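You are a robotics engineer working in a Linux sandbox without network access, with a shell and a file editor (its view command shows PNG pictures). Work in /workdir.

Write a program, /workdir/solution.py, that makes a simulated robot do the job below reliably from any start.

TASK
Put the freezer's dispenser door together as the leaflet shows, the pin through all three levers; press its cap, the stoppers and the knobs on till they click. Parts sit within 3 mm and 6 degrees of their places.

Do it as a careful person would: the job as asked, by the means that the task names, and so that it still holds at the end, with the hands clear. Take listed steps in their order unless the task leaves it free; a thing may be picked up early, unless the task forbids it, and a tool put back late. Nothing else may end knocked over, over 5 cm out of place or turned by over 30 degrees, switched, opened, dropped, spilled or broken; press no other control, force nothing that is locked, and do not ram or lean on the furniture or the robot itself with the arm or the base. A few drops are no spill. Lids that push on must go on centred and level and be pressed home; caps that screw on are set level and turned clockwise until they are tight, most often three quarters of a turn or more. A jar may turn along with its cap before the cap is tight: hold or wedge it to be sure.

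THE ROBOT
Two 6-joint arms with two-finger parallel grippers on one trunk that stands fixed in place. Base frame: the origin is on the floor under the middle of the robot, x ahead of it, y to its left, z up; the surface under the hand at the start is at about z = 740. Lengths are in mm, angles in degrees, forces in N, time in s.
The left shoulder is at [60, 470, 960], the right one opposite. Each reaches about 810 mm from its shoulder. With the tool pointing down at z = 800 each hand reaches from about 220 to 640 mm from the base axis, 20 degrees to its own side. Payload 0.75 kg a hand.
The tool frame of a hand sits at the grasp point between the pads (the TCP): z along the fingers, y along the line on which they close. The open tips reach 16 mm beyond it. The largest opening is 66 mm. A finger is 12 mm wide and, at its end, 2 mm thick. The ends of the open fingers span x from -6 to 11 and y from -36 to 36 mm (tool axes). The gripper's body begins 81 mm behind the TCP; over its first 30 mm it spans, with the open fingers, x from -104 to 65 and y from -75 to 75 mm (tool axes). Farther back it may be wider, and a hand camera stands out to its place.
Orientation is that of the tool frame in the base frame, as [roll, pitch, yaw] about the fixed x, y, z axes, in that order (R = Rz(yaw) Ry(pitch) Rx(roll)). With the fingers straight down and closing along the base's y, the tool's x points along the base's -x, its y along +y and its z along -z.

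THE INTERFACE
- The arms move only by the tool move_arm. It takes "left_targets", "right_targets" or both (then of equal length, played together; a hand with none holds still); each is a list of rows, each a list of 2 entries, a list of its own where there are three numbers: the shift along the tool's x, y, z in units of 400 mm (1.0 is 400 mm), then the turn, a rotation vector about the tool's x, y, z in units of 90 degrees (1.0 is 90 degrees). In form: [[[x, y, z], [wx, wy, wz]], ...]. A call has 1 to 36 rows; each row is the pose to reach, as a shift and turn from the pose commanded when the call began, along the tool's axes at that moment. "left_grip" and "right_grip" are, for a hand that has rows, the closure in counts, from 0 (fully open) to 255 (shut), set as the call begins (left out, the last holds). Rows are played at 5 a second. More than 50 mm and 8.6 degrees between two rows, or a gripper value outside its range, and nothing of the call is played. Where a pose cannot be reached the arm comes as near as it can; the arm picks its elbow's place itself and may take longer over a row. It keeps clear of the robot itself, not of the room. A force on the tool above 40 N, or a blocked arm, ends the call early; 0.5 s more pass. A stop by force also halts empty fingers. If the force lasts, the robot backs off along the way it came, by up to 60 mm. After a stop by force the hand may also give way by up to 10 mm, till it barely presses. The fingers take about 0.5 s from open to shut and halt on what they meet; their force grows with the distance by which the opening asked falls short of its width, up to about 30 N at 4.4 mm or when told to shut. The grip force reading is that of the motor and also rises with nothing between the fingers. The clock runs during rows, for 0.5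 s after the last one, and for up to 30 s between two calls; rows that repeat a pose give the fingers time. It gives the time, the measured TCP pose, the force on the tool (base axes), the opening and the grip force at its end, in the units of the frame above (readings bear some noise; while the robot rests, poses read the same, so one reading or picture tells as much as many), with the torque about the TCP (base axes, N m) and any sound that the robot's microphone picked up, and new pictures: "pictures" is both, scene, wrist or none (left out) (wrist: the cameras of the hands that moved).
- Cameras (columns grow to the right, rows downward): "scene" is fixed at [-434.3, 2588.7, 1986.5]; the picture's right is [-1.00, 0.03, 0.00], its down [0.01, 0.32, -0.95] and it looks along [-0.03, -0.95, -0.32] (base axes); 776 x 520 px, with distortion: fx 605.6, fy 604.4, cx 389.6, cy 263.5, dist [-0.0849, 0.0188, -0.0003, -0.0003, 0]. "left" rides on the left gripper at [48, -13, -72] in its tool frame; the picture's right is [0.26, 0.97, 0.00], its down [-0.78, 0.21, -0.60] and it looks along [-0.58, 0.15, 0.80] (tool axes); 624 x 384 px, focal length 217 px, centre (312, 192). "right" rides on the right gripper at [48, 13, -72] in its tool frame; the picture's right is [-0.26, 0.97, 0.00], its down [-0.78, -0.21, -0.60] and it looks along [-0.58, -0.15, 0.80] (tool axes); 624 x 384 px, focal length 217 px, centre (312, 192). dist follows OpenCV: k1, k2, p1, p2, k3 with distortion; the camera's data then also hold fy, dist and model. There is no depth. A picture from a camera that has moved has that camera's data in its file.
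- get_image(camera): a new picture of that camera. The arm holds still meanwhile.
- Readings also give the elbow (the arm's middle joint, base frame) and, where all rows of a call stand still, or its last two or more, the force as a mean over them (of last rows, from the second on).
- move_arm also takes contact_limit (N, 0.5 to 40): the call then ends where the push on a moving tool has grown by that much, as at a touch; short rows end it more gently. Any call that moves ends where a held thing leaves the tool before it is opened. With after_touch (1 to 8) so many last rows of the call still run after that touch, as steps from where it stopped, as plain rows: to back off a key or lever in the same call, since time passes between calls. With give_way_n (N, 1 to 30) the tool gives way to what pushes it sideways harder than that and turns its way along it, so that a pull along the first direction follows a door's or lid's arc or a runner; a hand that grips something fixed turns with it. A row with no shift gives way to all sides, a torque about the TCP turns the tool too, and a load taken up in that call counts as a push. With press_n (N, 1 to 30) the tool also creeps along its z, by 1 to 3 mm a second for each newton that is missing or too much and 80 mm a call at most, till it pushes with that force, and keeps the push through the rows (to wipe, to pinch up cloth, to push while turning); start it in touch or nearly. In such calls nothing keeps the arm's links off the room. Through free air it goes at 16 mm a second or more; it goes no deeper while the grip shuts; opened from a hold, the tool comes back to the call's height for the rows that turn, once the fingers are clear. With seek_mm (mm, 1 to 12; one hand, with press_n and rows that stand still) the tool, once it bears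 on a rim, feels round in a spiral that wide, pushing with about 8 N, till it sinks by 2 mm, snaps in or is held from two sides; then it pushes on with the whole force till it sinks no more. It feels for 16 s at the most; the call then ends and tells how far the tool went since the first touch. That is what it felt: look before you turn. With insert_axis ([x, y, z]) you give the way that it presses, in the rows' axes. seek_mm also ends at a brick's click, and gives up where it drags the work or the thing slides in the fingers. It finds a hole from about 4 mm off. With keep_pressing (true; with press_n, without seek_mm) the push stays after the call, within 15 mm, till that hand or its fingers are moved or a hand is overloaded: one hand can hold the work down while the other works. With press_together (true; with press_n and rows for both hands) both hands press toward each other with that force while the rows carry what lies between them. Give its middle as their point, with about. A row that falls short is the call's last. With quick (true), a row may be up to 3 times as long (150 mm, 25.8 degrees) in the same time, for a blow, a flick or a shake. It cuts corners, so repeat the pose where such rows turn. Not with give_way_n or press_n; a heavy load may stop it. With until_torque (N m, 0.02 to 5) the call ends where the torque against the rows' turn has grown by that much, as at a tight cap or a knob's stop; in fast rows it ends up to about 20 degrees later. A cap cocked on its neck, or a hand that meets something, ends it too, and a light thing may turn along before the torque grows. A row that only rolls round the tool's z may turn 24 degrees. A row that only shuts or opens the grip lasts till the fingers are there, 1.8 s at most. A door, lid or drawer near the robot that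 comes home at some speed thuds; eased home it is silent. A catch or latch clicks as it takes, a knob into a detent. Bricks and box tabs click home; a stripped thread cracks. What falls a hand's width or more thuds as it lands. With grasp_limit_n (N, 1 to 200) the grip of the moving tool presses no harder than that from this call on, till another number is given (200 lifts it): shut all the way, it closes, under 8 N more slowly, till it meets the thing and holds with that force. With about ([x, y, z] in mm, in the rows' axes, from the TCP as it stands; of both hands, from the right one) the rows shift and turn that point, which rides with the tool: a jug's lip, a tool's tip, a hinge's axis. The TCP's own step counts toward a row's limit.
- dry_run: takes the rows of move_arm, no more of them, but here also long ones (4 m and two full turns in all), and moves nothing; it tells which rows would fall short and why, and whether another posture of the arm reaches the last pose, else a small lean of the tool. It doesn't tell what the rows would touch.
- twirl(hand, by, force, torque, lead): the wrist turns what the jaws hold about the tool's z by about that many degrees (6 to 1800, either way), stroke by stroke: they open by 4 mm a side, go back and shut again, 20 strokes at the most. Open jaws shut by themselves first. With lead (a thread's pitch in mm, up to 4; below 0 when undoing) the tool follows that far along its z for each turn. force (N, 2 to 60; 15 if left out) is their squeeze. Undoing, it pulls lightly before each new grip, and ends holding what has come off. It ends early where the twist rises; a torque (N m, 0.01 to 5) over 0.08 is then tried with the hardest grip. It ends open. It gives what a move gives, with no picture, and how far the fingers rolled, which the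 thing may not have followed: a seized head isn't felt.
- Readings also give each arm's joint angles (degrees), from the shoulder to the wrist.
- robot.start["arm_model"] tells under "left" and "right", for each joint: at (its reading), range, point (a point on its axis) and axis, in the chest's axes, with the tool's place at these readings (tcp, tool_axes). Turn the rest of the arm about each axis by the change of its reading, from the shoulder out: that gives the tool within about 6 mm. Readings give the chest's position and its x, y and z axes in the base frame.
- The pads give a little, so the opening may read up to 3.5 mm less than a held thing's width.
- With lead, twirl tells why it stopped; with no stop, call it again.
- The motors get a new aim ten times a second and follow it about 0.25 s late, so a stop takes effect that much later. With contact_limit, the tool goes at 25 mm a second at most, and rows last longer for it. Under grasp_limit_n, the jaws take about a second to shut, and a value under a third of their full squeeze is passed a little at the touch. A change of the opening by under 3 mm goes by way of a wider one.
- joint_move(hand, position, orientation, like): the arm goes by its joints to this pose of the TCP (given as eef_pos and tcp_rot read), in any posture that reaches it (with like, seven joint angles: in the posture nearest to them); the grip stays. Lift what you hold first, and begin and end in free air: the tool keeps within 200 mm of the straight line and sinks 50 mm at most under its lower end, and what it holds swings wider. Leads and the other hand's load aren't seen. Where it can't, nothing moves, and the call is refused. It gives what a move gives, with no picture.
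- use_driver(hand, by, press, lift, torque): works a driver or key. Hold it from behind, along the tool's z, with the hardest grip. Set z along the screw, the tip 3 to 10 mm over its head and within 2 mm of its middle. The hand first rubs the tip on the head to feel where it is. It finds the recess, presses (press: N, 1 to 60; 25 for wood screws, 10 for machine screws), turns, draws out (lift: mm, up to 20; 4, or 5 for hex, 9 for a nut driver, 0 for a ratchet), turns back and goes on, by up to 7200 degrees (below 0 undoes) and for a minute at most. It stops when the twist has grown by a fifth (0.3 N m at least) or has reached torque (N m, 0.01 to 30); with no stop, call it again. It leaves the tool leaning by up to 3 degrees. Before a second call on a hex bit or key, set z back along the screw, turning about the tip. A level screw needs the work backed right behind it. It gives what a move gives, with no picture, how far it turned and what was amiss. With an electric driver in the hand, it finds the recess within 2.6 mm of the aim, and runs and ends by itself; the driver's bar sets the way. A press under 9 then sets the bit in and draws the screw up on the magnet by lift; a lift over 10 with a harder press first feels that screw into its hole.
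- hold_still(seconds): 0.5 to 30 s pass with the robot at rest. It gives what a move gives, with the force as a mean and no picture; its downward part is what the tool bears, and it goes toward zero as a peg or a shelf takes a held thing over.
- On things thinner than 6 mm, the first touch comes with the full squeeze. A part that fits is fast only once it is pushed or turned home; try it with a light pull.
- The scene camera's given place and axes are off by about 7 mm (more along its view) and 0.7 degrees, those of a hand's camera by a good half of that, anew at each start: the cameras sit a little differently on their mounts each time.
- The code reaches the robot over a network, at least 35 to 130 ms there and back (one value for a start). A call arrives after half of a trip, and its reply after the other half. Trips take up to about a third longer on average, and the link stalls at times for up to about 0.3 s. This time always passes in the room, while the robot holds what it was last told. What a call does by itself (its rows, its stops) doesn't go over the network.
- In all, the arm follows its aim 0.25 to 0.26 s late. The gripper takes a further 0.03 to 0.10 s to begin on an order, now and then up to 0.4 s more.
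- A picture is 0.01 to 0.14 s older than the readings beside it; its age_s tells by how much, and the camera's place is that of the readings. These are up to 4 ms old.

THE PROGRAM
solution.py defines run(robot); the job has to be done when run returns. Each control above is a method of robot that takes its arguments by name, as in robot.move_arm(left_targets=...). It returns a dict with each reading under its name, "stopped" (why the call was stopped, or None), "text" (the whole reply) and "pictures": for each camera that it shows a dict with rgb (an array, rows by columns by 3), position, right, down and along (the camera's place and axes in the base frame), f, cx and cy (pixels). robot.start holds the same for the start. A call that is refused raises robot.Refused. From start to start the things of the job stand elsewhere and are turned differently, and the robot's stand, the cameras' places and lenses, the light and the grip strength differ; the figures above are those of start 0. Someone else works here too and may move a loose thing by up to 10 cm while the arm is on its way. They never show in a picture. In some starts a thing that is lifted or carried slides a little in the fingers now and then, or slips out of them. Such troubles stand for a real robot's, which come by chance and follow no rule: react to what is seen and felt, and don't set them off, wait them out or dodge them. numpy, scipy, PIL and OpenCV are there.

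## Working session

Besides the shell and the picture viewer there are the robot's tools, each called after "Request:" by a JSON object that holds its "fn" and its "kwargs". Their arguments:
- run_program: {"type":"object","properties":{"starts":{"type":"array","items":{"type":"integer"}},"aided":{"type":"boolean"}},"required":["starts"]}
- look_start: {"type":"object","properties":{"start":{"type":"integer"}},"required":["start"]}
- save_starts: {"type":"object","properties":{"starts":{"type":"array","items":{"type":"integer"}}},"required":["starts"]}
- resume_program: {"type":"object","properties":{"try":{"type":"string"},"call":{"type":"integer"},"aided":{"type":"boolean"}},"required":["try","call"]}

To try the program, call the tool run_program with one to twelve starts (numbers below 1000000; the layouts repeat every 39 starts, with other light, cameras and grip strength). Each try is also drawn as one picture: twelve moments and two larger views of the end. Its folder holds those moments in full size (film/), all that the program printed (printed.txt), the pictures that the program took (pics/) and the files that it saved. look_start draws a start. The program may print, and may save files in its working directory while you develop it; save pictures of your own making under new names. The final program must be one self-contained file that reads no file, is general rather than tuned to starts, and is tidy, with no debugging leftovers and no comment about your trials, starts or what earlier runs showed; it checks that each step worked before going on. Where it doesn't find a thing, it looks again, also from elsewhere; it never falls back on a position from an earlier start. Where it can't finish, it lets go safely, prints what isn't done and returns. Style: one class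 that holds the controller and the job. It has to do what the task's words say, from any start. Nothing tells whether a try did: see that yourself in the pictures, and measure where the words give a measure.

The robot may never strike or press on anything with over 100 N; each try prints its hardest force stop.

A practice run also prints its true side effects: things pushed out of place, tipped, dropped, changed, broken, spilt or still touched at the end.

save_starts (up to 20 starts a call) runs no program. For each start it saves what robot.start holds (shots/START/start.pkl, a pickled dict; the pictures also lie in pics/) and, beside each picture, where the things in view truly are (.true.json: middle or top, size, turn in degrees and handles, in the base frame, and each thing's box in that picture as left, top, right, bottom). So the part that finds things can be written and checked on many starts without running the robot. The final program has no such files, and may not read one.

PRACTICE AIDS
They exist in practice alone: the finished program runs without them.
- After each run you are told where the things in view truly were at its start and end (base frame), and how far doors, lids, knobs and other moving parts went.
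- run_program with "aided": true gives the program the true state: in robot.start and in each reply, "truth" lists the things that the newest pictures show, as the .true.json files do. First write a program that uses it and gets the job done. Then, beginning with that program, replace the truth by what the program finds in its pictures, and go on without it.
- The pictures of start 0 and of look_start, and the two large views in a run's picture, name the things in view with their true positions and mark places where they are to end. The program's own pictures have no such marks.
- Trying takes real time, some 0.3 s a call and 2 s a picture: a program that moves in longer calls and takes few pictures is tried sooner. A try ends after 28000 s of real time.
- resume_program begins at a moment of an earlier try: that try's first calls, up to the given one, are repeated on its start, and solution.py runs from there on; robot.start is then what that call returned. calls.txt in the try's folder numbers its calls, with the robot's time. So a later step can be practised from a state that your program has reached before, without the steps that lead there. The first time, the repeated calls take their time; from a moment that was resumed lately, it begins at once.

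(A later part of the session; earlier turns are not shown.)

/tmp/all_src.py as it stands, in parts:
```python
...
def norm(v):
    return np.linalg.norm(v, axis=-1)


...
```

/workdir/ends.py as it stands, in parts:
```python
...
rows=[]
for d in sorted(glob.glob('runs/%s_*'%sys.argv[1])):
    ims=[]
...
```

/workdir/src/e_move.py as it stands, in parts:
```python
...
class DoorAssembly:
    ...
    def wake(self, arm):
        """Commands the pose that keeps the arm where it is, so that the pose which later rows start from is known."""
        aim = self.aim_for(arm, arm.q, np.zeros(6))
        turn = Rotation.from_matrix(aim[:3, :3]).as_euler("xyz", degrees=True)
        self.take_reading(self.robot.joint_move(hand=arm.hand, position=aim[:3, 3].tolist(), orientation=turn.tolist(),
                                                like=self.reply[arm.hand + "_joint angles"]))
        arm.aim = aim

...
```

View /workdir/m.png

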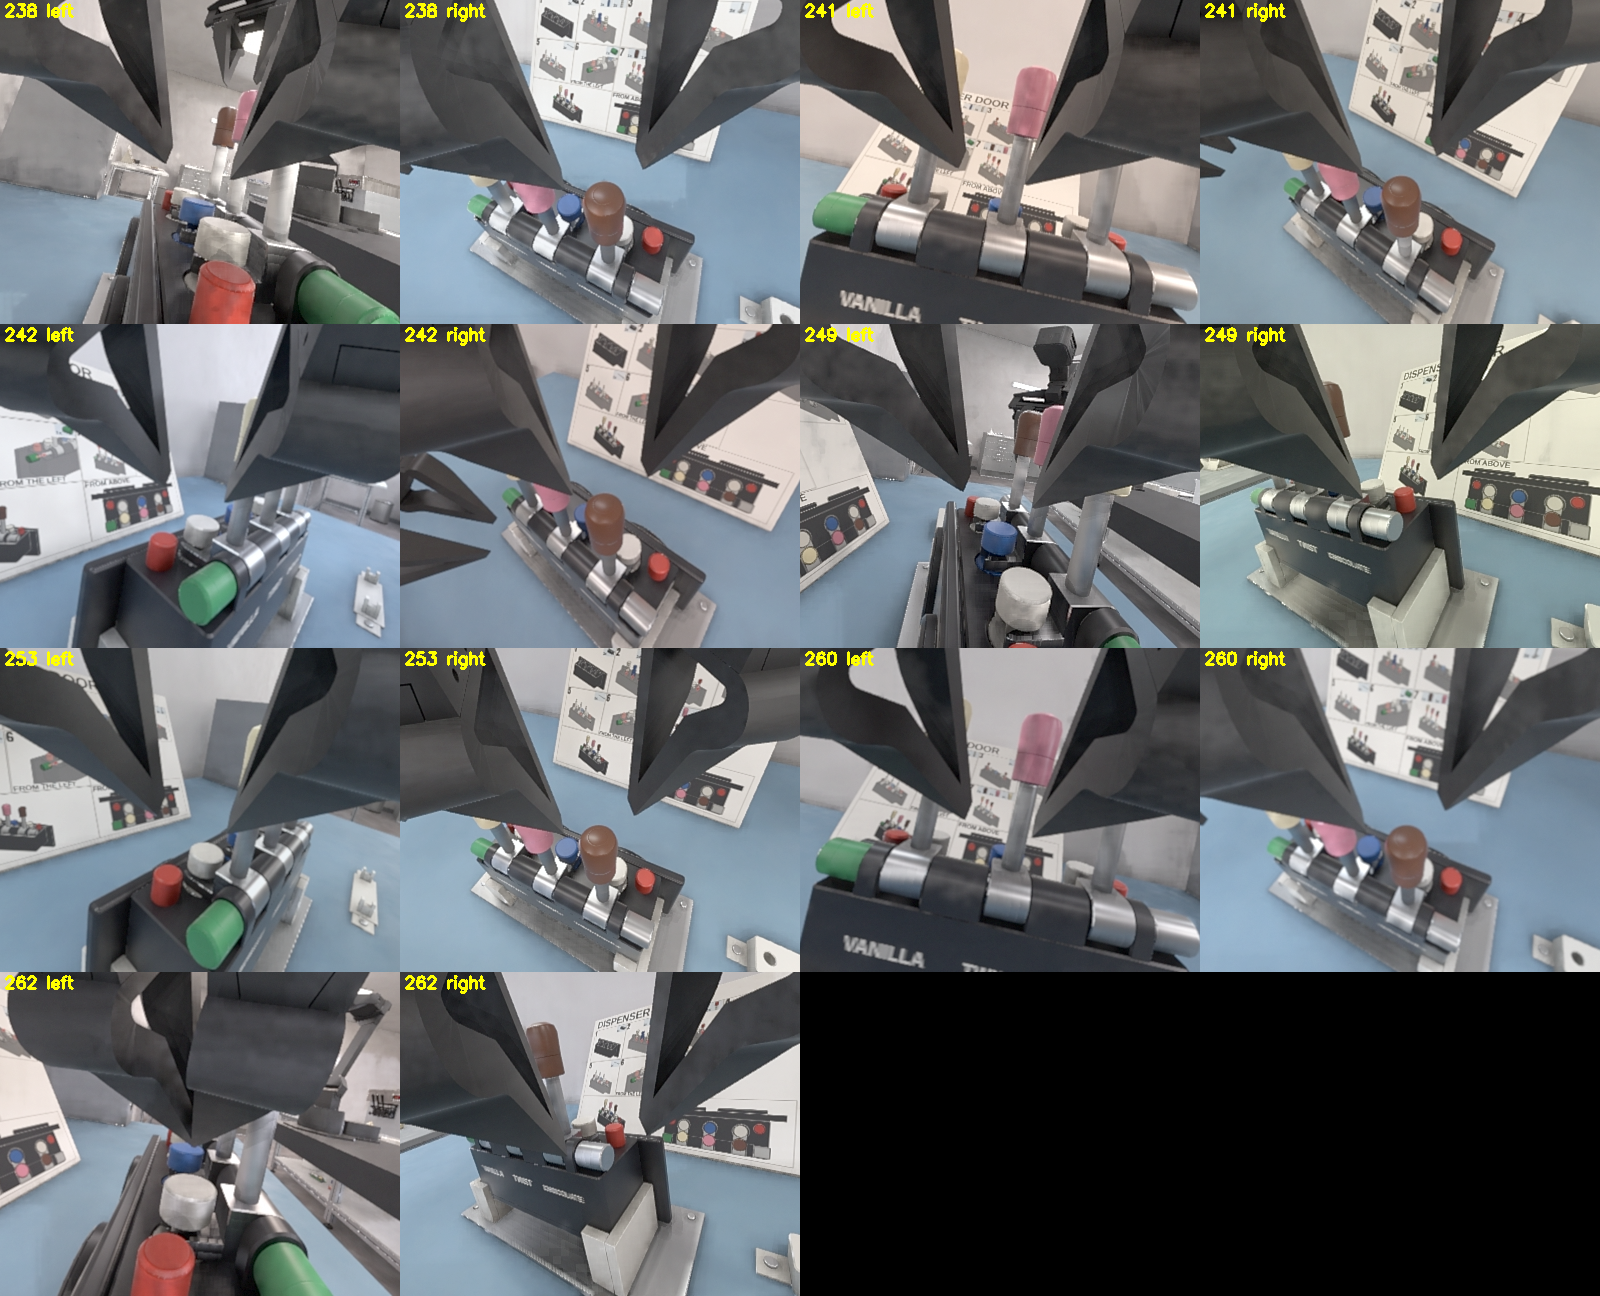

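View /workdir/runs/034_start262/film.png

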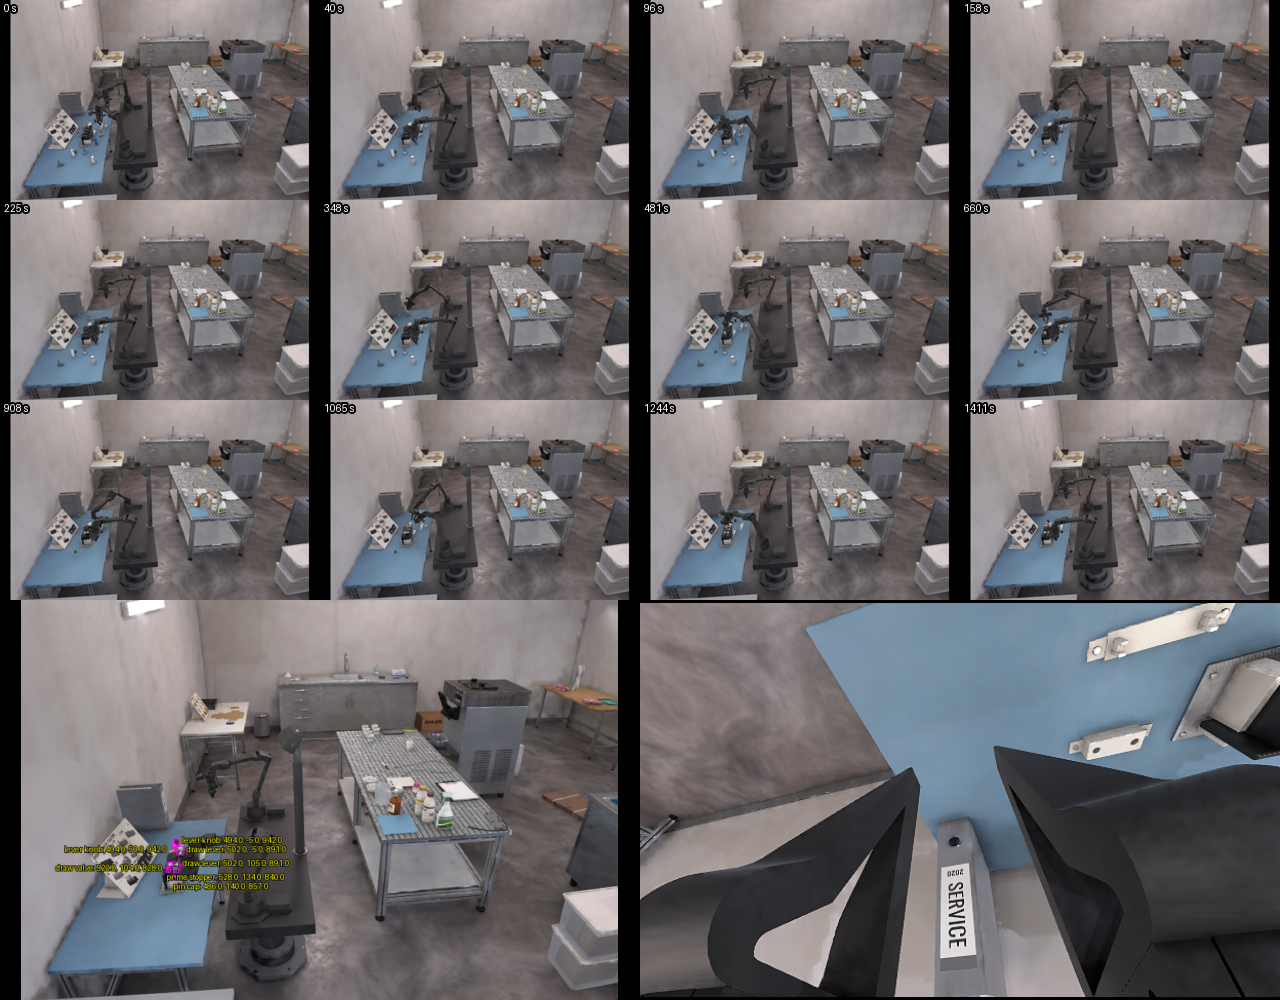

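```bash
cd /workdir && ls runs/034_start262/pics | tail -20; tail -15 runs/034_start262/calls.txt | cut -c1-220; grep -il click runs/034_*/calls.txt runs/034_*/printed.txt; grep -n "click" solution.py
```

```text
829_left.json
829_left.png
830_left.json
830_left.png
831_right.json
831_right.png
832_left.json
832_left.png
833_right.json
833_right.png
834_left.json
834_left.png
836_left.json
836_left.png
837_left.json
837_left.png
838_left.json
838_left.png
853_left.json
853_left.png
786 1383.6 s move_arm
787 1384.6 s move_arm
788 1392.9 s move_arm
789 1393.8 s move_arm
790 1395.0 s move_arm
791 1396.1 s move_arm
792 1397.3 s move_arm
793 1399.0 s move_arm
794 1400.3 s move_arm
795 1401.7 s move_arm
796 1403.0 s move_arm
797 1404.2 s move_arm
798 1405.5 s move_arm
799 1405.5 s get_image
800 1411.1 s move_arm
448:             clicks=False, play=1.8):
462:                  clicks=clicks, play=play, costs=np.array([costs] * 2), grasps=np.array(grasps),
502:                   [0 * Y, 82 * Y], 18, [(42, 8), (44.5, 4)], 30, 28, foot=35, clicks=True)
508:               [0 * Y, 90 * Y], 20, [(15, 8), (20, 4)], 15, 24, foot=9, hands=("left",), clicks=True)
510:                [0 * Y, 87.6 * Y], 25, [(30, 8), (33, 4)], 15, 28, foot=12, clicks=True)
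517:        return Record(name=name, kind=kind, colour=colour, seat=seat, base=base, part=None, clicked=False, done=False)
830:        self.door, self.door_guess, self.clicks, self.moves_left = None, None, 0, 12
887:            self.clicks += any(line.startswith("heard") and ("snap" in line or "click" in line)
1600:        """Goes along the way to the goal, pushing harder, up to most N, where it is held up; a click ends it too.
1602:        force, clicks, missing = 0, self.clicks, (goal - self.tool(arm))[:3, 3] @ way
1603:        while missing > 0.4 and force <= most and self.clicks == clicks:
1684:        part, clicks = task.part, self.clicks
1690:        task.clicked |= self.clicks > clicks
1746:        clicks, rise = self.clicks, min(4, kind.force / 3)
1759:        elif not kind.short and self.clicks == clicks:
1764:            task.clicked = self.clicks > clicks
1877:            clicked = task.clicked == task.kind.clicks
1878:            task.done = (home and clicked) or (pressed > 0 and task.clicked) or (pressed > 2 and home)
```

```bash
cd /workdir && python - <<'E'
import glob,cv2,numpy as np
rows=[]
for s in (262,238):
    fs=sorted(glob.glob('runs/034_start%d/pics/*.png'%s),key=lambda f:int(f.split('/')[-1].split('_')[0]))[-12:]
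    ims=[]
    for f in fs:
        im=cv2.imread(f)
        if 'scene' in f: im=cv2.resize(im,(624,384))
        else: im=im[::-1,::-1]
        im=im[40:384,112:512].copy(); im=(255*(im/255.)**.7).astype(np.uint8)
        cv2.putText(im,'%d %s'%(s,f.split('/')[-1]),(4,16),0,.55,(0,255,255),2); ims.append(im)
    cv2.imwrite('m%d.png'%(1 if s==262 else 2),np.vstack([np.hstack(ims[i:i+4]) for i in range(0,12,4)]))
E
sed -n 1790,1960p solution.py
```

```text
    def nearer_arm(self, task):
        return self.right if (task.seat @ task.kind.crown)[1, 3] < -1 else self.left

    def loose(self, task):
        return [part for part in self.things if part.kind is task.kind and part.colour == task.colour and part.seat is None]

    def fetch(self, parts, planner):
        """Gets one of the parts into a hand in a way that the planner can use, if need be by way of a place on the
        table; gives the arm and the planner's plan."""
        if self.holder() and not any(part is self.holder().held for part in parts):
            self.put_away(self.holder())
        costs = self.grasp_costs(parts[0].kind, planner)
        if costs.min() == np.inf:
            raise RuntimeError("there is no room for a hand")
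        for patience in (3, 6, 12, 24, 48):
            arm = self.holder() or self.pick(lambda: self.plan_fetch(parts, costs))
            if arm is None:
                raise RuntimeError("no hand can get at the part")
            cost, plan = planner(arm, arm.hold)
            if arm.firm and cost < costs.min() + DETOUR + patience:
                return arm, plan
            self.set_down(arm, self.plan_set_down(arm, costs))
        raise RuntimeError("the part can't be gripped in a way that fits")

    def put_away(self, arm):
        """Sets the held part down where it is easy to get at."""
        with self.foreseeing(self.newcomers(arm.held)):
            place = self.plan_set_down(arm, arm.held.kind.costs)
        self.set_down(arm, place)

    def sweep_out(self, part):
        """Borrows a lever to push a part that no hand can get at into the open; False if that can't be done."""
        levers = [thing for thing in self.things if thing.kind is LEVER and thing.seat is None and thing is not part]
        best, stroke = 3 * EASY, None
        for way in self.strokes(part) if levers else ():
            cost = self.grasp_costs(LEVER, lambda arm, hold: self.plan_sweep(arm, hold, *way)).min()
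            if cost < best:
                best, (stroke, starts) = cost, way
            if best < TIGHT:
                break
        if stroke is not None:
            arm, start = self.fetch(levers, lambda arm, hold: self.plan_sweep(arm, hold, stroke, starts))
            try:
                self.sweep(arm, part, stroke, start)
            finally:
                if arm.held:
                    self.put_away(arm)
            plan = self.plan_fetch([part])
            if plan:
                self.hover(plan)
        return stroke is not None

    def make_room(self):
        """Moves the parts that are in tight places, or that the door's next parts would shut in, into the open."""
        while self.moves_left and not self.holder():
            parts = [part for part in self.things if part.kind and part.seat is None and self.cramped(part)]
            self.moves_left -= bool(parts)
            arm = self.pick(lambda: self.plan_fetch(parts, budget=TIGHT))
            if arm:
                self.put_away(arm)
            elif not any(self.sweep_out(part) for part in parts):
                return

    def put_in(self, task):
        """Puts a part into its place; gives the arm that did it."""
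        for attempt in range(3):
            parts, seat = self.loose(task), self.aim_of(task)
            if not parts:
                raise RuntimeError("the part isn't to be seen")
            arm, turn = self.fetch(parts, lambda arm, hold: self.plan_seat(arm, hold, parts[0], seat))
            if self.insert(arm, task, turn, attempt > 0):
                return arm
        self.put_away(arm)
        raise RuntimeError("the part doesn't go in")

    def do_step(self, task):
        """Puts the step's part in, looks whether it is home and presses it till it is."""
        arm = self.put_in(task) if task.part is None else self.nearer_arm(task)
        if task.kind is PIN:
            arm = self.press_home(task)
        for pressed in range(4):
            error = self.inspect(arm, task)
            if error is None:
                self.things.remove(task.part)
                task.part = None
                raise RuntimeError("the part isn't in its place")
            home = error[:3] @ task.kind.way > -task.kind.play
            clicked = task.clicked == task.kind.clicks
            task.done = (home and clicked) or (pressed > 0 and task.clicked) or (pressed > 2 and home)
            if task.done:
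                return
            arm = self.press_home(task)
        raise RuntimeError("the part doesn't go home")

    def recover(self):
        """After a mishap: draws the hands back, and looks over the table anew unless a part is still held."""
        for arm in self.arms:
            arm.stays = False
            self.wake(arm)
            if self.way_gap(arm, arm.q) < 15 and not arm.held:
                self.drive(arm, self.line(arm, self.tool(arm) @ pose(-Z * 30), 10))
        if not self.holder():
            self.views = []
            self.look_over_table()

    def assemble(self, task):
        for attempt in range(6):
            try:
                if attempt:
                    self.recover()
                if attempt < 4:
                    self.make_room()
                self.do_step(task)
                break
            except self.mishaps as mishap:
                print(f"{task.name}: {mishap}")
        return task.done

    def prepare(self):
        """Finds the door, calibrates the arms on it and finds the parts."""
        for arm in self.arms:
            self.wake(arm)
        self.survey(SURVEY)
        for arm in self.arms:
            self.fit_mount(arm)
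        if not self.find_door():
            self.survey(SECOND_SURVEY[:4])
            if not self.find_door():
                raise RuntimeError("the door isn't to be seen")
        self.find_furniture()
        for arm in self.arms[::-1]:
            if not self.study_door(arm):
                raise RuntimeError("the door doesn't show well enough")
        self.look_over_table()

    def review(self):
        """Looks at every part once more, and presses home what the later steps have loosened."""
        for task in self.steps[::-1]:
            error = self.inspect(self.nearer_arm(task), task)
            if error is not None and error[:3] @ task.kind.way < -task.kind.play - 0.4:
                task.done = False
                self.assemble(task)

    def clear_hands(self):
        """Puts down what is still held and takes both hands away."""
        for arm in self.arms:
            arm.stays = False
        for arm in self.arms:
            for _ in range(3):
                try:
                    if arm.held:
                        self.put_away(arm)
                    self.park(arm)
                    break
                except self.mishaps as mishap:
                    print(f"{arm.hand} hand: {mishap}")

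    def work(self):
        try:
            self.prepare()
            if all(self.assemble(task) for task in self.steps):
                self.review()
        except self.mishaps as mishap:
            print(mishap)
        self.clear_hands()
        undone = [task.name for task in self.steps if not task.done]
        print("Not done: " + ", ".join(undone) if undone else "The door is put together.")


def run(robot):
    DoorAssembly(robot).work()
```

View /workdir/m1.png

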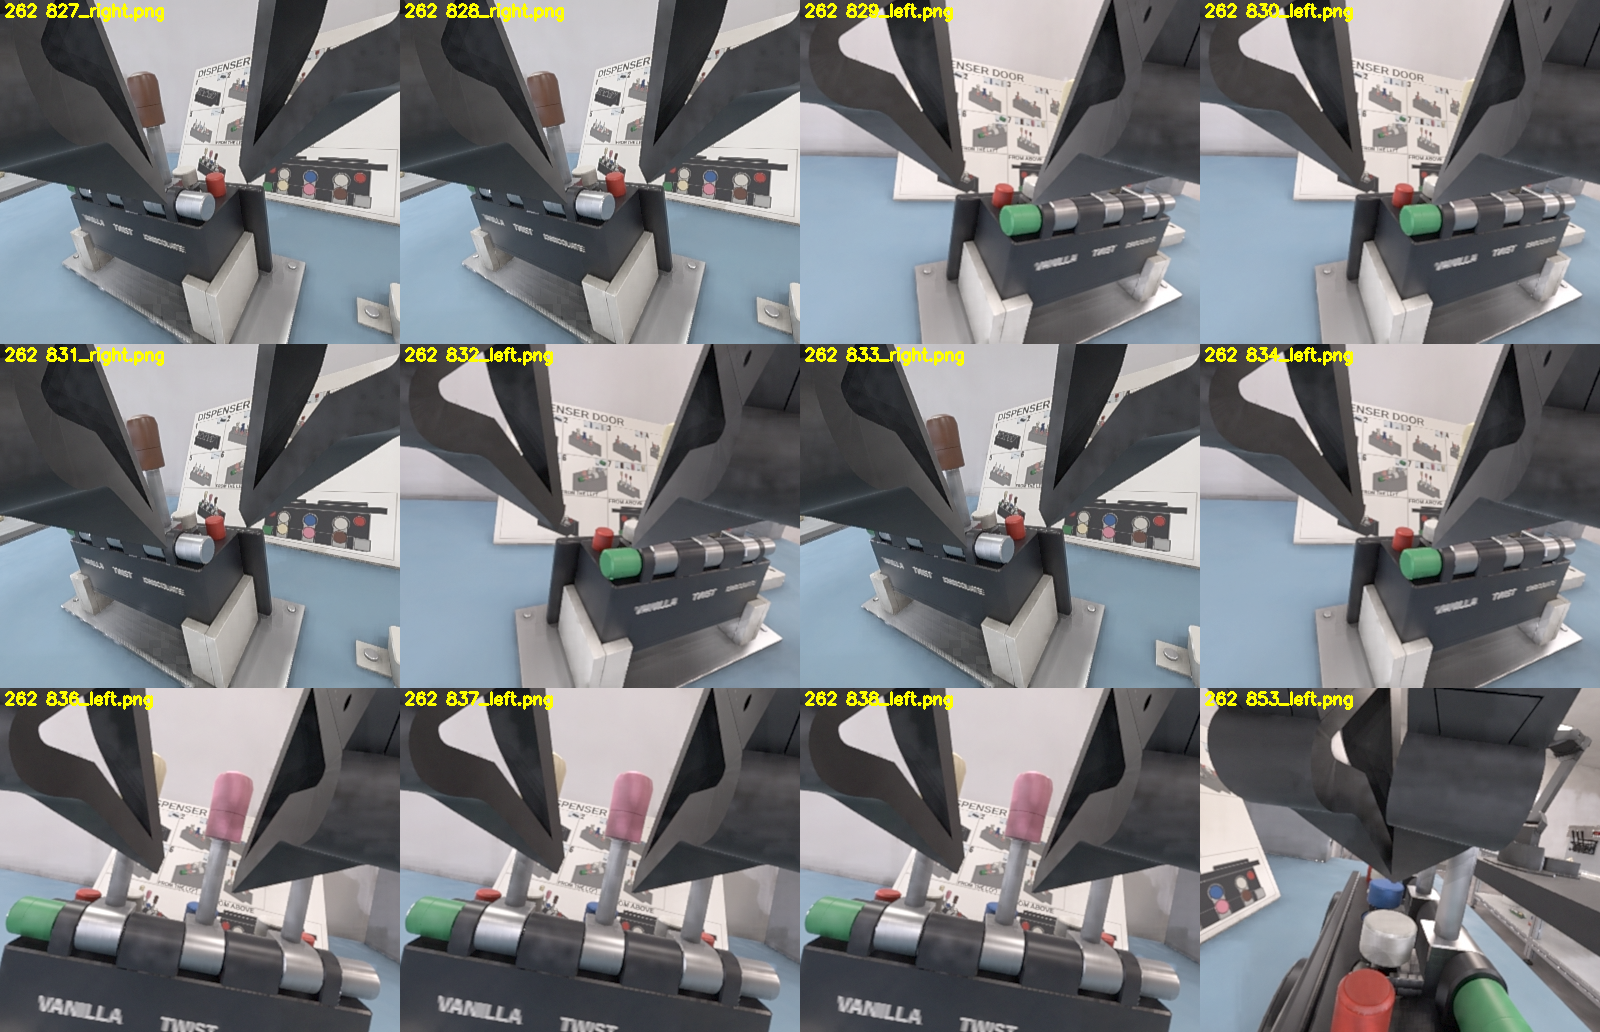

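View /workdir/m2.png

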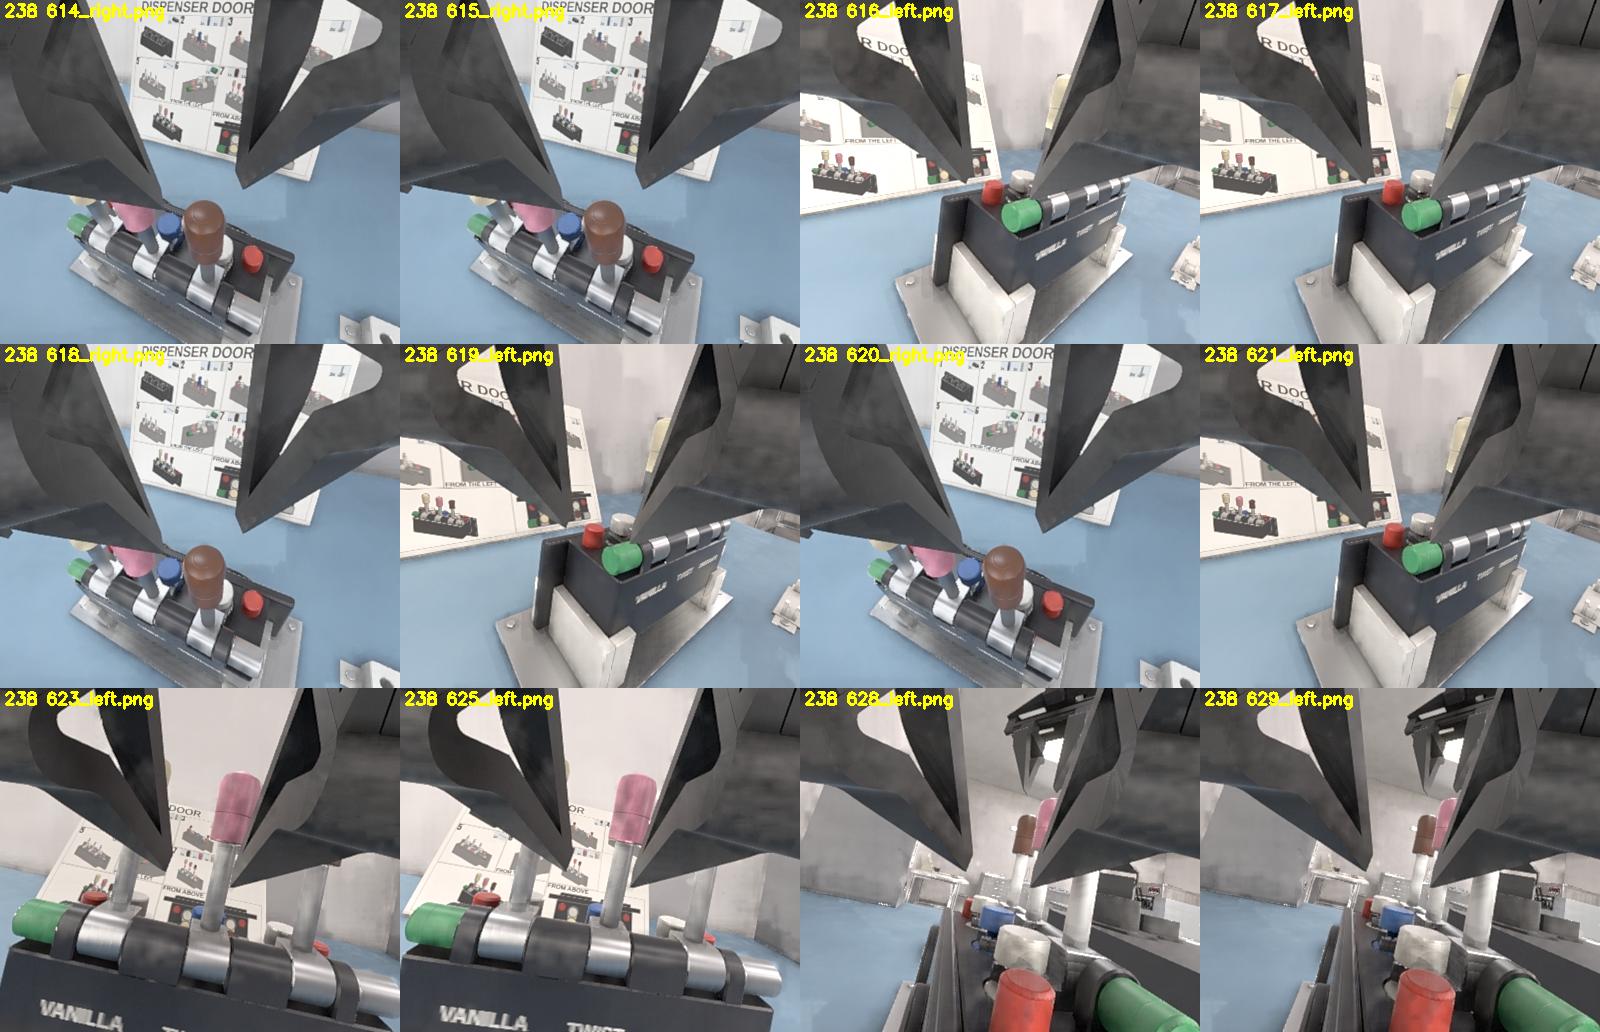

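Request:
{"fn": "run_program", "kwargs": {"starts": [243,244,246,247,248,250,251,252]}}

```text
start 243: the program ran to its end; ended at 1060 s after 595 calls; force stops 0; side effects: none; picture: runs/035_start243/film.png
truly, at the start (base frame, mm): draw valve middle [502.0, 298.0, 784.0], turned 102.0 degrees; draw lever middle [315.0, 153.0, 785.0], turned -157.0 degrees; twist valve middle [371.0, 124.0, 784.0], turned -86.0 degrees; draw lever middle [520.0, 231.0, 785.0], turned -178.0 degrees; draw valve middle [566.0, 125.0, 784.0], turned 92.0 degrees; draw lever middle [282.0, -24.0, 785.0], turned -154.0 degrees; pivot pin middle [346.0, -326.0, 762.0], turned 0.0 degrees; lever knob middle [620.0, -479.0, 761.0], turned -48.0 degrees; lever knob middle [587.0, -173.0, 761.0], turned -83.0 degrees; lever knob middle [393.0, -42.0, 761.0], turned 175.0 degrees; prime stopper middle [576.0, -216.0, 764.0], turned -79.0 degrees; prime stopper middle [552.0, -483.0, 764.0], turned -122.0 degrees; pin cap middle [301.0, -226.0, 752.0], turned -93.0 degrees; dispenser door middle [469.0, -100.0, 809.0], turned -90.0 degrees
truly, at the end (base frame, mm): draw valve middle [470.0, -155.0, 828.0], turned 39.0 degrees; draw lever middle [452.0, -99.0, 891.0], turned -90.0 degrees; twist valve middle [470.0, -100.0, 828.0], turned -83.0 degrees; draw lever middle [452.0, -154.0, 891.0], turned -90.0 degrees; draw valve middle [470.0, -45.0, 828.0], turned 61.0 degrees; draw lever middle [453.0, -44.0, 891.0], turned -90.0 degrees; pivot pin middle [436.0, -105.0, 857.0], turned 0.0 degrees; lever knob middle [444.0, -99.0, 942.0], turned -83.0 degrees; lever knob middle [444.0, -154.0, 942.0], turned -150.0 degrees; prime stopper middle [478.0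, -184.0, 840.0], turned 173.0 degrees; prime stopper middle [478.0, -16.0, 840.0], turned -49.0 degrees; pin cap middle [436.0, -10.0, 857.0], turned 0.0 degrees; dispenser door middle [469.0, -100.0, 809.0], turned -90.0 degrees
The door is put together.

start 244: the program ran to its end; ended at 984 s after 569 calls; force stops 0; side effects: none; picture: runs/035_start244/film.png
truly, at the start (base frame, mm): draw valve middle [367.0, 280.0, 784.0], turned 127.0 degrees; draw lever middle [400.0, 219.0, 785.0], turned -47.0 degrees; twist valve middle [358.0, 358.0, 784.0], turned -73.0 degrees; draw lever middle [366.0, 57.0, 785.0], turned 148.0 degrees; draw valve middle [613.0, 405.0, 784.0], turned -58.0 degrees; draw lever middle [646.0, 477.0, 785.0], turned -55.0 degrees; pivot pin middle [395.0, -176.0, 762.0], turned 0.0 degrees; lever knob middle [493.0, -166.0, 761.0], turned 0.0 degrees; lever knob middle [637.0, -296.0, 761.0], turned -169.0 degrees; lever knob middle [440.0, -300.0, 761.0], turned -67.0 degrees; prime stopper middle [660.0, -155.0, 764.0], turned 109.0 degrees; prime stopper middle [648.0, -340.0, 764.0], turned 97.0 degrees; pin cap middle [611.0, 323.0, 752.0], turned 111.0 degrees; dispenser door middle [519.0, 50.0, 809.0], turned -90.0 degrees
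truly, at the end (base frame, mm): draw valve middle [521.0, -6.0, 828.0], turned 119.0 degrees; draw lever middle [503.0, 50.0, 891.0], turned -90.0 degrees; twist valve middle [521.0, 50.0, 828.0], turned -96.0 degrees; draw lever middle [502.0, -6.0, 891.0], turned -90.0 degrees; draw valve middle [520.0, 105.0, 828.0], turned -74.0 degrees; draw lever middle [502.0, 105.0, 891.0], turned -89.0 degrees; pivot pin middle [486.0, 45.0, 857.0], turned 0.0 degrees; lever knob middle [494.0, 105.0, 942.0], turned 88.0 degrees; lever knob middle [494.0, -6.0, 942.0], turned 29.0 degrees; prime stopper middle [528.0, -34.0, 840.0], turned 150.0 degrees
The door is put together.

start 246: the program ran to its end; ended at 960 s after 530 calls; force stops 0; side effects: none; picture: runs/035_start246/film.png
truly, at the start (base frame, mm): draw valve middle [318.0, 107.0, 784.0], turned -108.0 degrees; draw lever middle [578.0, 187.0, 785.0], turned -20.0 degrees; twist valve middle [428.0, 63.0, 784.0], turned 31.0 degrees; draw lever middle [471.0, 158.0, 785.0], turned -114.0 degrees; draw valve middle [532.0, 92.0, 784.0], turned 136.0 degrees; draw lever middle [596.0, -94.0, 785.0], turned -174.0 degrees; pivot pin middle [345.0, -376.0, 762.0], turned 0.0 degrees; lever knob middle [418.0, -445.0, 761.0], turned 84.0 degrees; lever knob middle [598.0, -164.0, 761.0], turned -28.0 degrees; lever knob middle [572.0, -292.0, 761.0], turned 0.0 degrees; prime stopper middle [683.0, -364.0, 764.0], turned 169.0 degrees; prime stopper middle [393.0, -404.0, 764.0], turned 97.0 degrees; pin cap middle [497.0, 226.0, 752.0], turned -72.0 degrees; dispenser door middle [469.0, -150.0, 809.0], turned -90.0 degrees
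truly, at the end (base frame, mm): draw valve middle [470.0, -95.0, 828.0], turned -108.0 degrees; draw lever middle [451.0, -95.0, 891.0], turned -90.0 degrees; twist valve middle [471.0, -150.0, 828.0], turned -1.0 degrees; draw lever middle [452.0, -205.0, 891.0], turned -90.0 degrees; draw valve middle [470.0, -205.0, 828.0], turned -137.0 degrees; draw lever middle [452.0, -150.0, 891.0], turned -90.0 degrees; pivot pin middle [436.0, -155.0, 857.0], turned 0.0 degrees; lever knob middle [443.0, -95.0, 942.0], turned 124.0 degrees; lever knob middle [444.0, -150.0, 942.0], turned -15.0 degrees; lever knob middle [444.0, -205.0, 942.0], turned 24.0 degrees; prime stopper middle [478.0, -234.0, 840.0], turned -127.0 degrees; prime stopper middle [478.0, -66.0, 840.0], turned 153.0 degrees; pin cap middle [436.0, -60.0, 857.0], turned 0.0 degrees; dispenser door middle [469.0, -150.0, 809.0], turned -90.0 degrees
The door is put together.

start 247: the program ran to its end; ended at 1035 s after 572 calls; force stops 0; side effects: none; picture: runs/035_start247/film.png
truly, at the start (base frame, mm): draw valve middle [645.0, 170.0, 784.0], turned 7.0 degrees; draw lever middle [442.0, 198.0, 785.0], turned 136.0 degrees; twist valve middle [468.0, 389.0, 784.0], turned 43.0 degrees; draw lever middle [305.0, 340.0, 785.0], turned 67.0 degrees; draw valve middle [533.0, 172.0, 784.0], turned -18.0 degrees; draw lever middle [603.0, 271.0, 785.0], turned 16.0 degrees; pivot pin middle [295.0, -276.0, 762.0], turned 0.0 degrees; lever knob middle [575.0, -189.0, 761.0], turned -144.0 degrees; lever knob middle [539.0, 91.0, 761.0], turned -44.0 degrees; lever knob middle [453.0, -428.0, 761.0], turned -34.0 degrees; prime stopper middle [349.0, -268.0,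 764.0], turned 40.0 degrees; prime stopper middle [598.0, -365.0, 764.0], turned 89.0 degrees; dispenser door middle [419.0, -50.0, 809.0], turned -90.0 degrees
truly, at the end (base frame, mm): draw lever middle [402.0, -104.0, 891.0], turned -90.0 degrees; twist valve middle [420.0, -50.0, 828.0], turned -12.0 degrees; draw lever middle [403.0, -50.0, 891.0], turned -90.0 degrees; draw valve middle [420.0, 5.0, 828.0], turned -51.0 degrees; draw lever middle [402.0, 6.0, 891.0], turned -90.0 degrees; pivot pin middle [386.0, -55.0, 858.0], turned 0.0 degrees; lever knob middle [394.0, 6.0, 942.0], turned -115.0 degrees; lever knob middle [395.0, -50.0, 942.0], turned -82.0 degrees; lever knob middle [394.0, -104.0, 942.0], turned 6.0 degrees; prime stopper middle [428.0, -134.0, 840.0], turned -64.0 degrees; prime stopper middle [428.0, 34.0, 840.0], turned 152.0 degrees; pin cap middle [386.0, 40.0, 858.0], turned 0.0 degrees; ring binder middle [720.0, -630.0, 899.0], turned -90.0 degrees
The door is put together.

start 248: the program ran to its end; ended at 1048 s after 584 calls; force stops 0; side effects: none; picture: runs/035_start248/film.png
truly, at the start (base frame, mm): draw valve middle [390.0, 289.0, 784.0], turned -59.0 degrees; draw lever middle [491.0, 382.0, 785.0], turned 73.0 degrees; twist valve middle [612.0, 341.0, 784.0], turned 115.0 degrees; draw lever middle [494.0, 281.0, 785.0], turned 113.0 degrees; draw valve middle [513.0, 194.0, 784.0], turned -9.0 degrees; draw lever middle [342.0, -112.0, 785.0], turned -179.0 degrees; pivot pin middle [345.0, -276.0, 762.0], turned 0.0 degrees; lever knob middle [588.0, -362.0, 761.0], turned 16.0 degrees; lever knob middle [601.0, 88.0, 761.0], turned -37.0 degrees; lever knob middle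 [531.0, -442.0, 761.0], turned -110.0 degrees; prime stopper middle [299.0, -14.0, 764.0], turned -58.0 degrees; prime stopper middle [646.0, -341.0, 764.0], turned 83.0 degrees; pin cap middle [456.0, 148.0, 752.0], turned 76.0 degrees; dispenser door middle [469.0, -50.0, 809.0], turned -90.0 degrees
truly, at the end (base frame, mm): draw valve middle [470.0, -105.0, 828.0], turned 3.0 degrees; draw lever middle [452.0, -105.0, 891.0], turned -90.0 degrees; twist valve middle [471.0, -50.0, 828.0], turned 66.0 degrees; draw lever middle [453.0, -50.0, 891.0], turned -90.0 degrees; draw valve middle [471.0, 5.0, 828.0], turned -34.0 degrees; draw lever middle [452.0, 5.0, 891.0], turned -90.0 degrees; pivot pin middle [436.0, -55.0, 857.0], turned 0.0 degrees; lever knob middle [444.0, 5.0, 942.0], turned 55.0 degrees; lever knob middle [445.0, -50.0, 942.0], turned -39.0 degrees; lever knob middle [444.0, -105.0, 942.0], turned -77.0 degrees; prime stopper middle [478.0, 34.0, 840.0], turned -81.0 degrees; prime stopper middle [478.0, -134.0, 840.0], turned 3.0 degrees; pin cap middle [436.0, 40.0, 857.0], turned 180.0 degrees
The door is put together.

start 250: the program ran to its end; ended at 1077 s after 609 calls; force stops 0; side effects: none; picture: runs/035_start250/film.png
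truly, at the start (base frame, mm): draw valve middle [661.0, 215.0, 784.0], turned 56.0 degrees; draw lever middle [416.0, 148.0, 785.0], turned -48.0 degrees; twist valve middle [436.0, 273.0, 784.0], turned 42.0 degrees; draw lever middle [438.0, 61.0, 785.0], turned -22.0 degrees; draw valve middle [570.0, -101.0, 784.0], turned 148.0 degrees; draw lever middle [372.0, -129.0, 785.0], turned -148.0 degrees; pivot pin middle [345.0, -376.0, 762.0], turned 0.0 degrees; lever knob middle [443.0, -377.0, 761.0], turned 19.0 degrees; lever knob middle [390.0, -540.0, 761.0], turned -134.0 degrees; lever knob middle [571.0, -279.0, 761.0], turned -163.0 degrees; prime stopper middle [615.0, -211.0, 764.0], turned -17.0 degrees; pin cap middle [272.0, -167.0, 752.0], turned 17.0 degrees; dispenser door middle [469.0, -150.0, 809.0], turned -90.0 degrees
truly, at the end (base frame, mm): draw valve middle [470.0, -204.0, 828.0], turned -8.0 degrees; draw lever middle [452.0, -204.0, 891.0], turned -89.0 degrees; twist valve middle [470.0, -149.0, 828.0], turned -32.0 degrees; draw lever middle [452.0, -149.0, 891.0], turned -90.0 degrees; draw valve middle [470.0, -95.0, 828.0], turned 171.0 degrees; draw lever middle [452.0, -95.0, 891.0], turned -90.0 degrees; pivot pin middle [436.0, -154.0, 857.0], turned 0.0 degrees; lever knob middle [444.0, -95.0, 942.0], turned 51.0 degrees; lever knob middle [444.0, -149.0, 942.0], turned -93.0 degrees; prime stopper middle [478.0, -234.0, 840.0], turned -131.0 degrees; prime stopper middle [478.0, -66.0, 840.0], turned -105.0 degrees; pin cap middle [436.0, -59.0, 857.0], turned -180.0 degrees; dispenser door middle [469.0, -150.0, 809.0], turned -90.0 degrees
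right stopper: the fingers missed the part
The door is put together.

start 251: the program ran to its end; ended at 933 s after 507 calls; force stops 0; side effects: none; picture: runs/035_start251/film.png
truly, at the start (base frame, mm): draw valve middle [270.0, 239.0, 784.0], turned 131.0 degrees; draw lever middle [304.0, -69.0, 785.0], turned 56.0 degrees; twist valve middle [498.0, 12.0, 784.0], turned 139.0 degrees; draw lever middle [283.0, 104.0, 785.0], turned 25.0 degrees; draw valve middle [290.0, 296.0, 784.0], turned 83.0 degrees; draw lever middle [334.0, 235.0, 785.0], turned 34.0 degrees; pivot pin middle [295.0, -226.0, 762.0], turned 0.0 degrees; lever knob middle [525.0, -414.0, 761.0], turned 32.0 degrees; lever knob middle [524.0, -66.0, 761.0], turned -131.0 degrees; lever knob middle [521.0, -247.0, 761.0], turned 133.0 degrees; prime stopper middle [586.0, -169.0, 764.0], turned -74.0 degrees; prime stopper middle [355.0, -290.0, 764.0], turned -28.0 degrees; pin cap middle [536.0, 139.0, 752.0], turned 23.0 degrees; dispenser door middle [419.0, 0.0, 809.0], turned -90.0 degrees
truly, at the end (base frame, mm): draw valve middle [420.0, 55.0, 828.0], turned 115.0 degrees; draw lever middle [402.0, -55.0, 891.0], turned -90.0 degrees; twist valve middle [420.0, 0.0, 828.0], turned 83.0 degrees; draw lever middle [402.0, 0.0, 891.0], turned -91.0 degrees; draw valve middle [420.0, -55.0, 828.0], turned 36.0 degrees; draw lever middle [402.0, 54.0, 891.0], turned -90.0 degrees; pivot pin middle [386.0, -5.0, 857.0], turned 0.0 degrees; lever knob middle [393.0, 54.0, 942.0], turned 83.0 degrees; prime stopper middle [428.0, 84.0, 840.0], turned -25.0 degrees; pin cap middle [386.0, 90.0, 857.0], turned -180.0 degrees; ring binder middle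 [720.0, -580.0, 899.0], turned -90.0 degrees
The door is put together.

start 252: the program ran to its end; ended at 929 s after 527 calls; force stops 0; side effects: none; picture: runs/035_start252/film.png
truly, at the start (base frame, mm): draw valve middle [348.0, 4.0, 784.0], turned -97.0 degrees; draw lever middle [526.0, 266.0, 785.0], turned -157.0 degrees; twist valve middle [268.0, 59.0, 784.0], turned 114.0 degrees; draw lever middle [466.0, 95.0, 785.0], turned -176.0 degrees; draw valve middle [295.0, -210.0, 784.0], turned 169.0 degrees; draw lever middle [271.0, 261.0, 785.0], turned 2.0 degrees; pivot pin middle [345.0, -376.0, 762.0], turned 0.0 degrees; lever knob middle [608.0, -456.0, 761.0], turned -93.0 degrees; lever knob middle [619.0, -130.0, 761.0], turned -140.0 degrees; lever knob middle [414.0, -427.0, 761.0], turned 126.0 degrees; prime stopper middle [624.0, -265.0, 764.0], turned 9.0 degrees; pin cap middle [539.0, 76.0, 752.0], turned 59.0 degrees; dispenser door middle [469.0, -150.0, 809.0], turned -90.0 degrees
truly, at the end (base frame, mm): draw valve middle [470.0, -95.0, 828.0], turned -98.0 degrees; draw lever middle [452.0, -149.0, 891.0], turned -90.0 degrees; twist valve middle [470.0, -149.0, 828.0], turned 65.0 degrees; draw lever middle [452.0, -94.0, 891.0], turned -90.0 degrees; draw valve middle [470.0, -205.0, 828.0], turned 136.0 degrees; draw lever middle [452.0, -204.0, 891.0], turned -90.0 degrees; pivot pin middle [436.0, -154.0, 857.0], turned 0.0 degrees; lever knob middle [444.0, -94.0, 942.0], turned -50.0 degrees; lever knob middle [444.0, -149.0, 942.0], turned -133.0 degrees; lever knob middle [444.0, -204.0, 942.0], turned 152.0 degrees; prime stopper middle [478.0, -234.0, 840.0], turned 152.0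 degrees; prime stopper middle [478.0, -66.0, 840.0], turned 49.0 degrees; pin cap middle [436.0, -59.0, 857.0], turned -180.0 degrees; dispenser door middle [469.0, -150.0, 809.0], turned -90.0 degrees
The door is put together.
```

```bash
cd /workdir && cat > ends2.py <<'E'
# ends2.py RUN: distinct views among the last pictures of every start of a run (4 starts to a sheet)
import sys,glob,cv2,numpy as np,json
rows=[]
for d in sorted(glob.glob('runs/%s_*'%sys.argv[1])):
    fs=sorted([f for f in glob.glob(d+'/pics/*.png') if 'scene' not in f],key=lambda f:int(f.split('/')[-1].split('_')[0]))[-22:][::-1]
    seen=[];ims=[]
    for f in fs:
        p=np.array(json.load(open(f[:-3]+'json'))['position'])
        if any(np.linalg.norm(p-q)<35 for q in seen): continue
        seen.append(p)
        im=cv2.imread(f)[::-1,::-1][60:384,132:492].copy(); im=(255*(im/255.)**.7).astype(np.uint8)
        cv2.putText(im,d.split('start')[1]+' '+f.split('/')[-1][:-4],(4,16),0,.55,(0,255,255),2); ims.append(im)
    ims=ims[:5]
    while len(ims)<5: ims.append(ims[0]*0)
    rows.append(np.hstack(ims))
for k in range(0,len(rows),4): cv2.imwrite('m%d.png'%(k//4+1),np.vstack(rows[k:k+4]))
E
python ends2.py 035
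```

```text
(no output)
```

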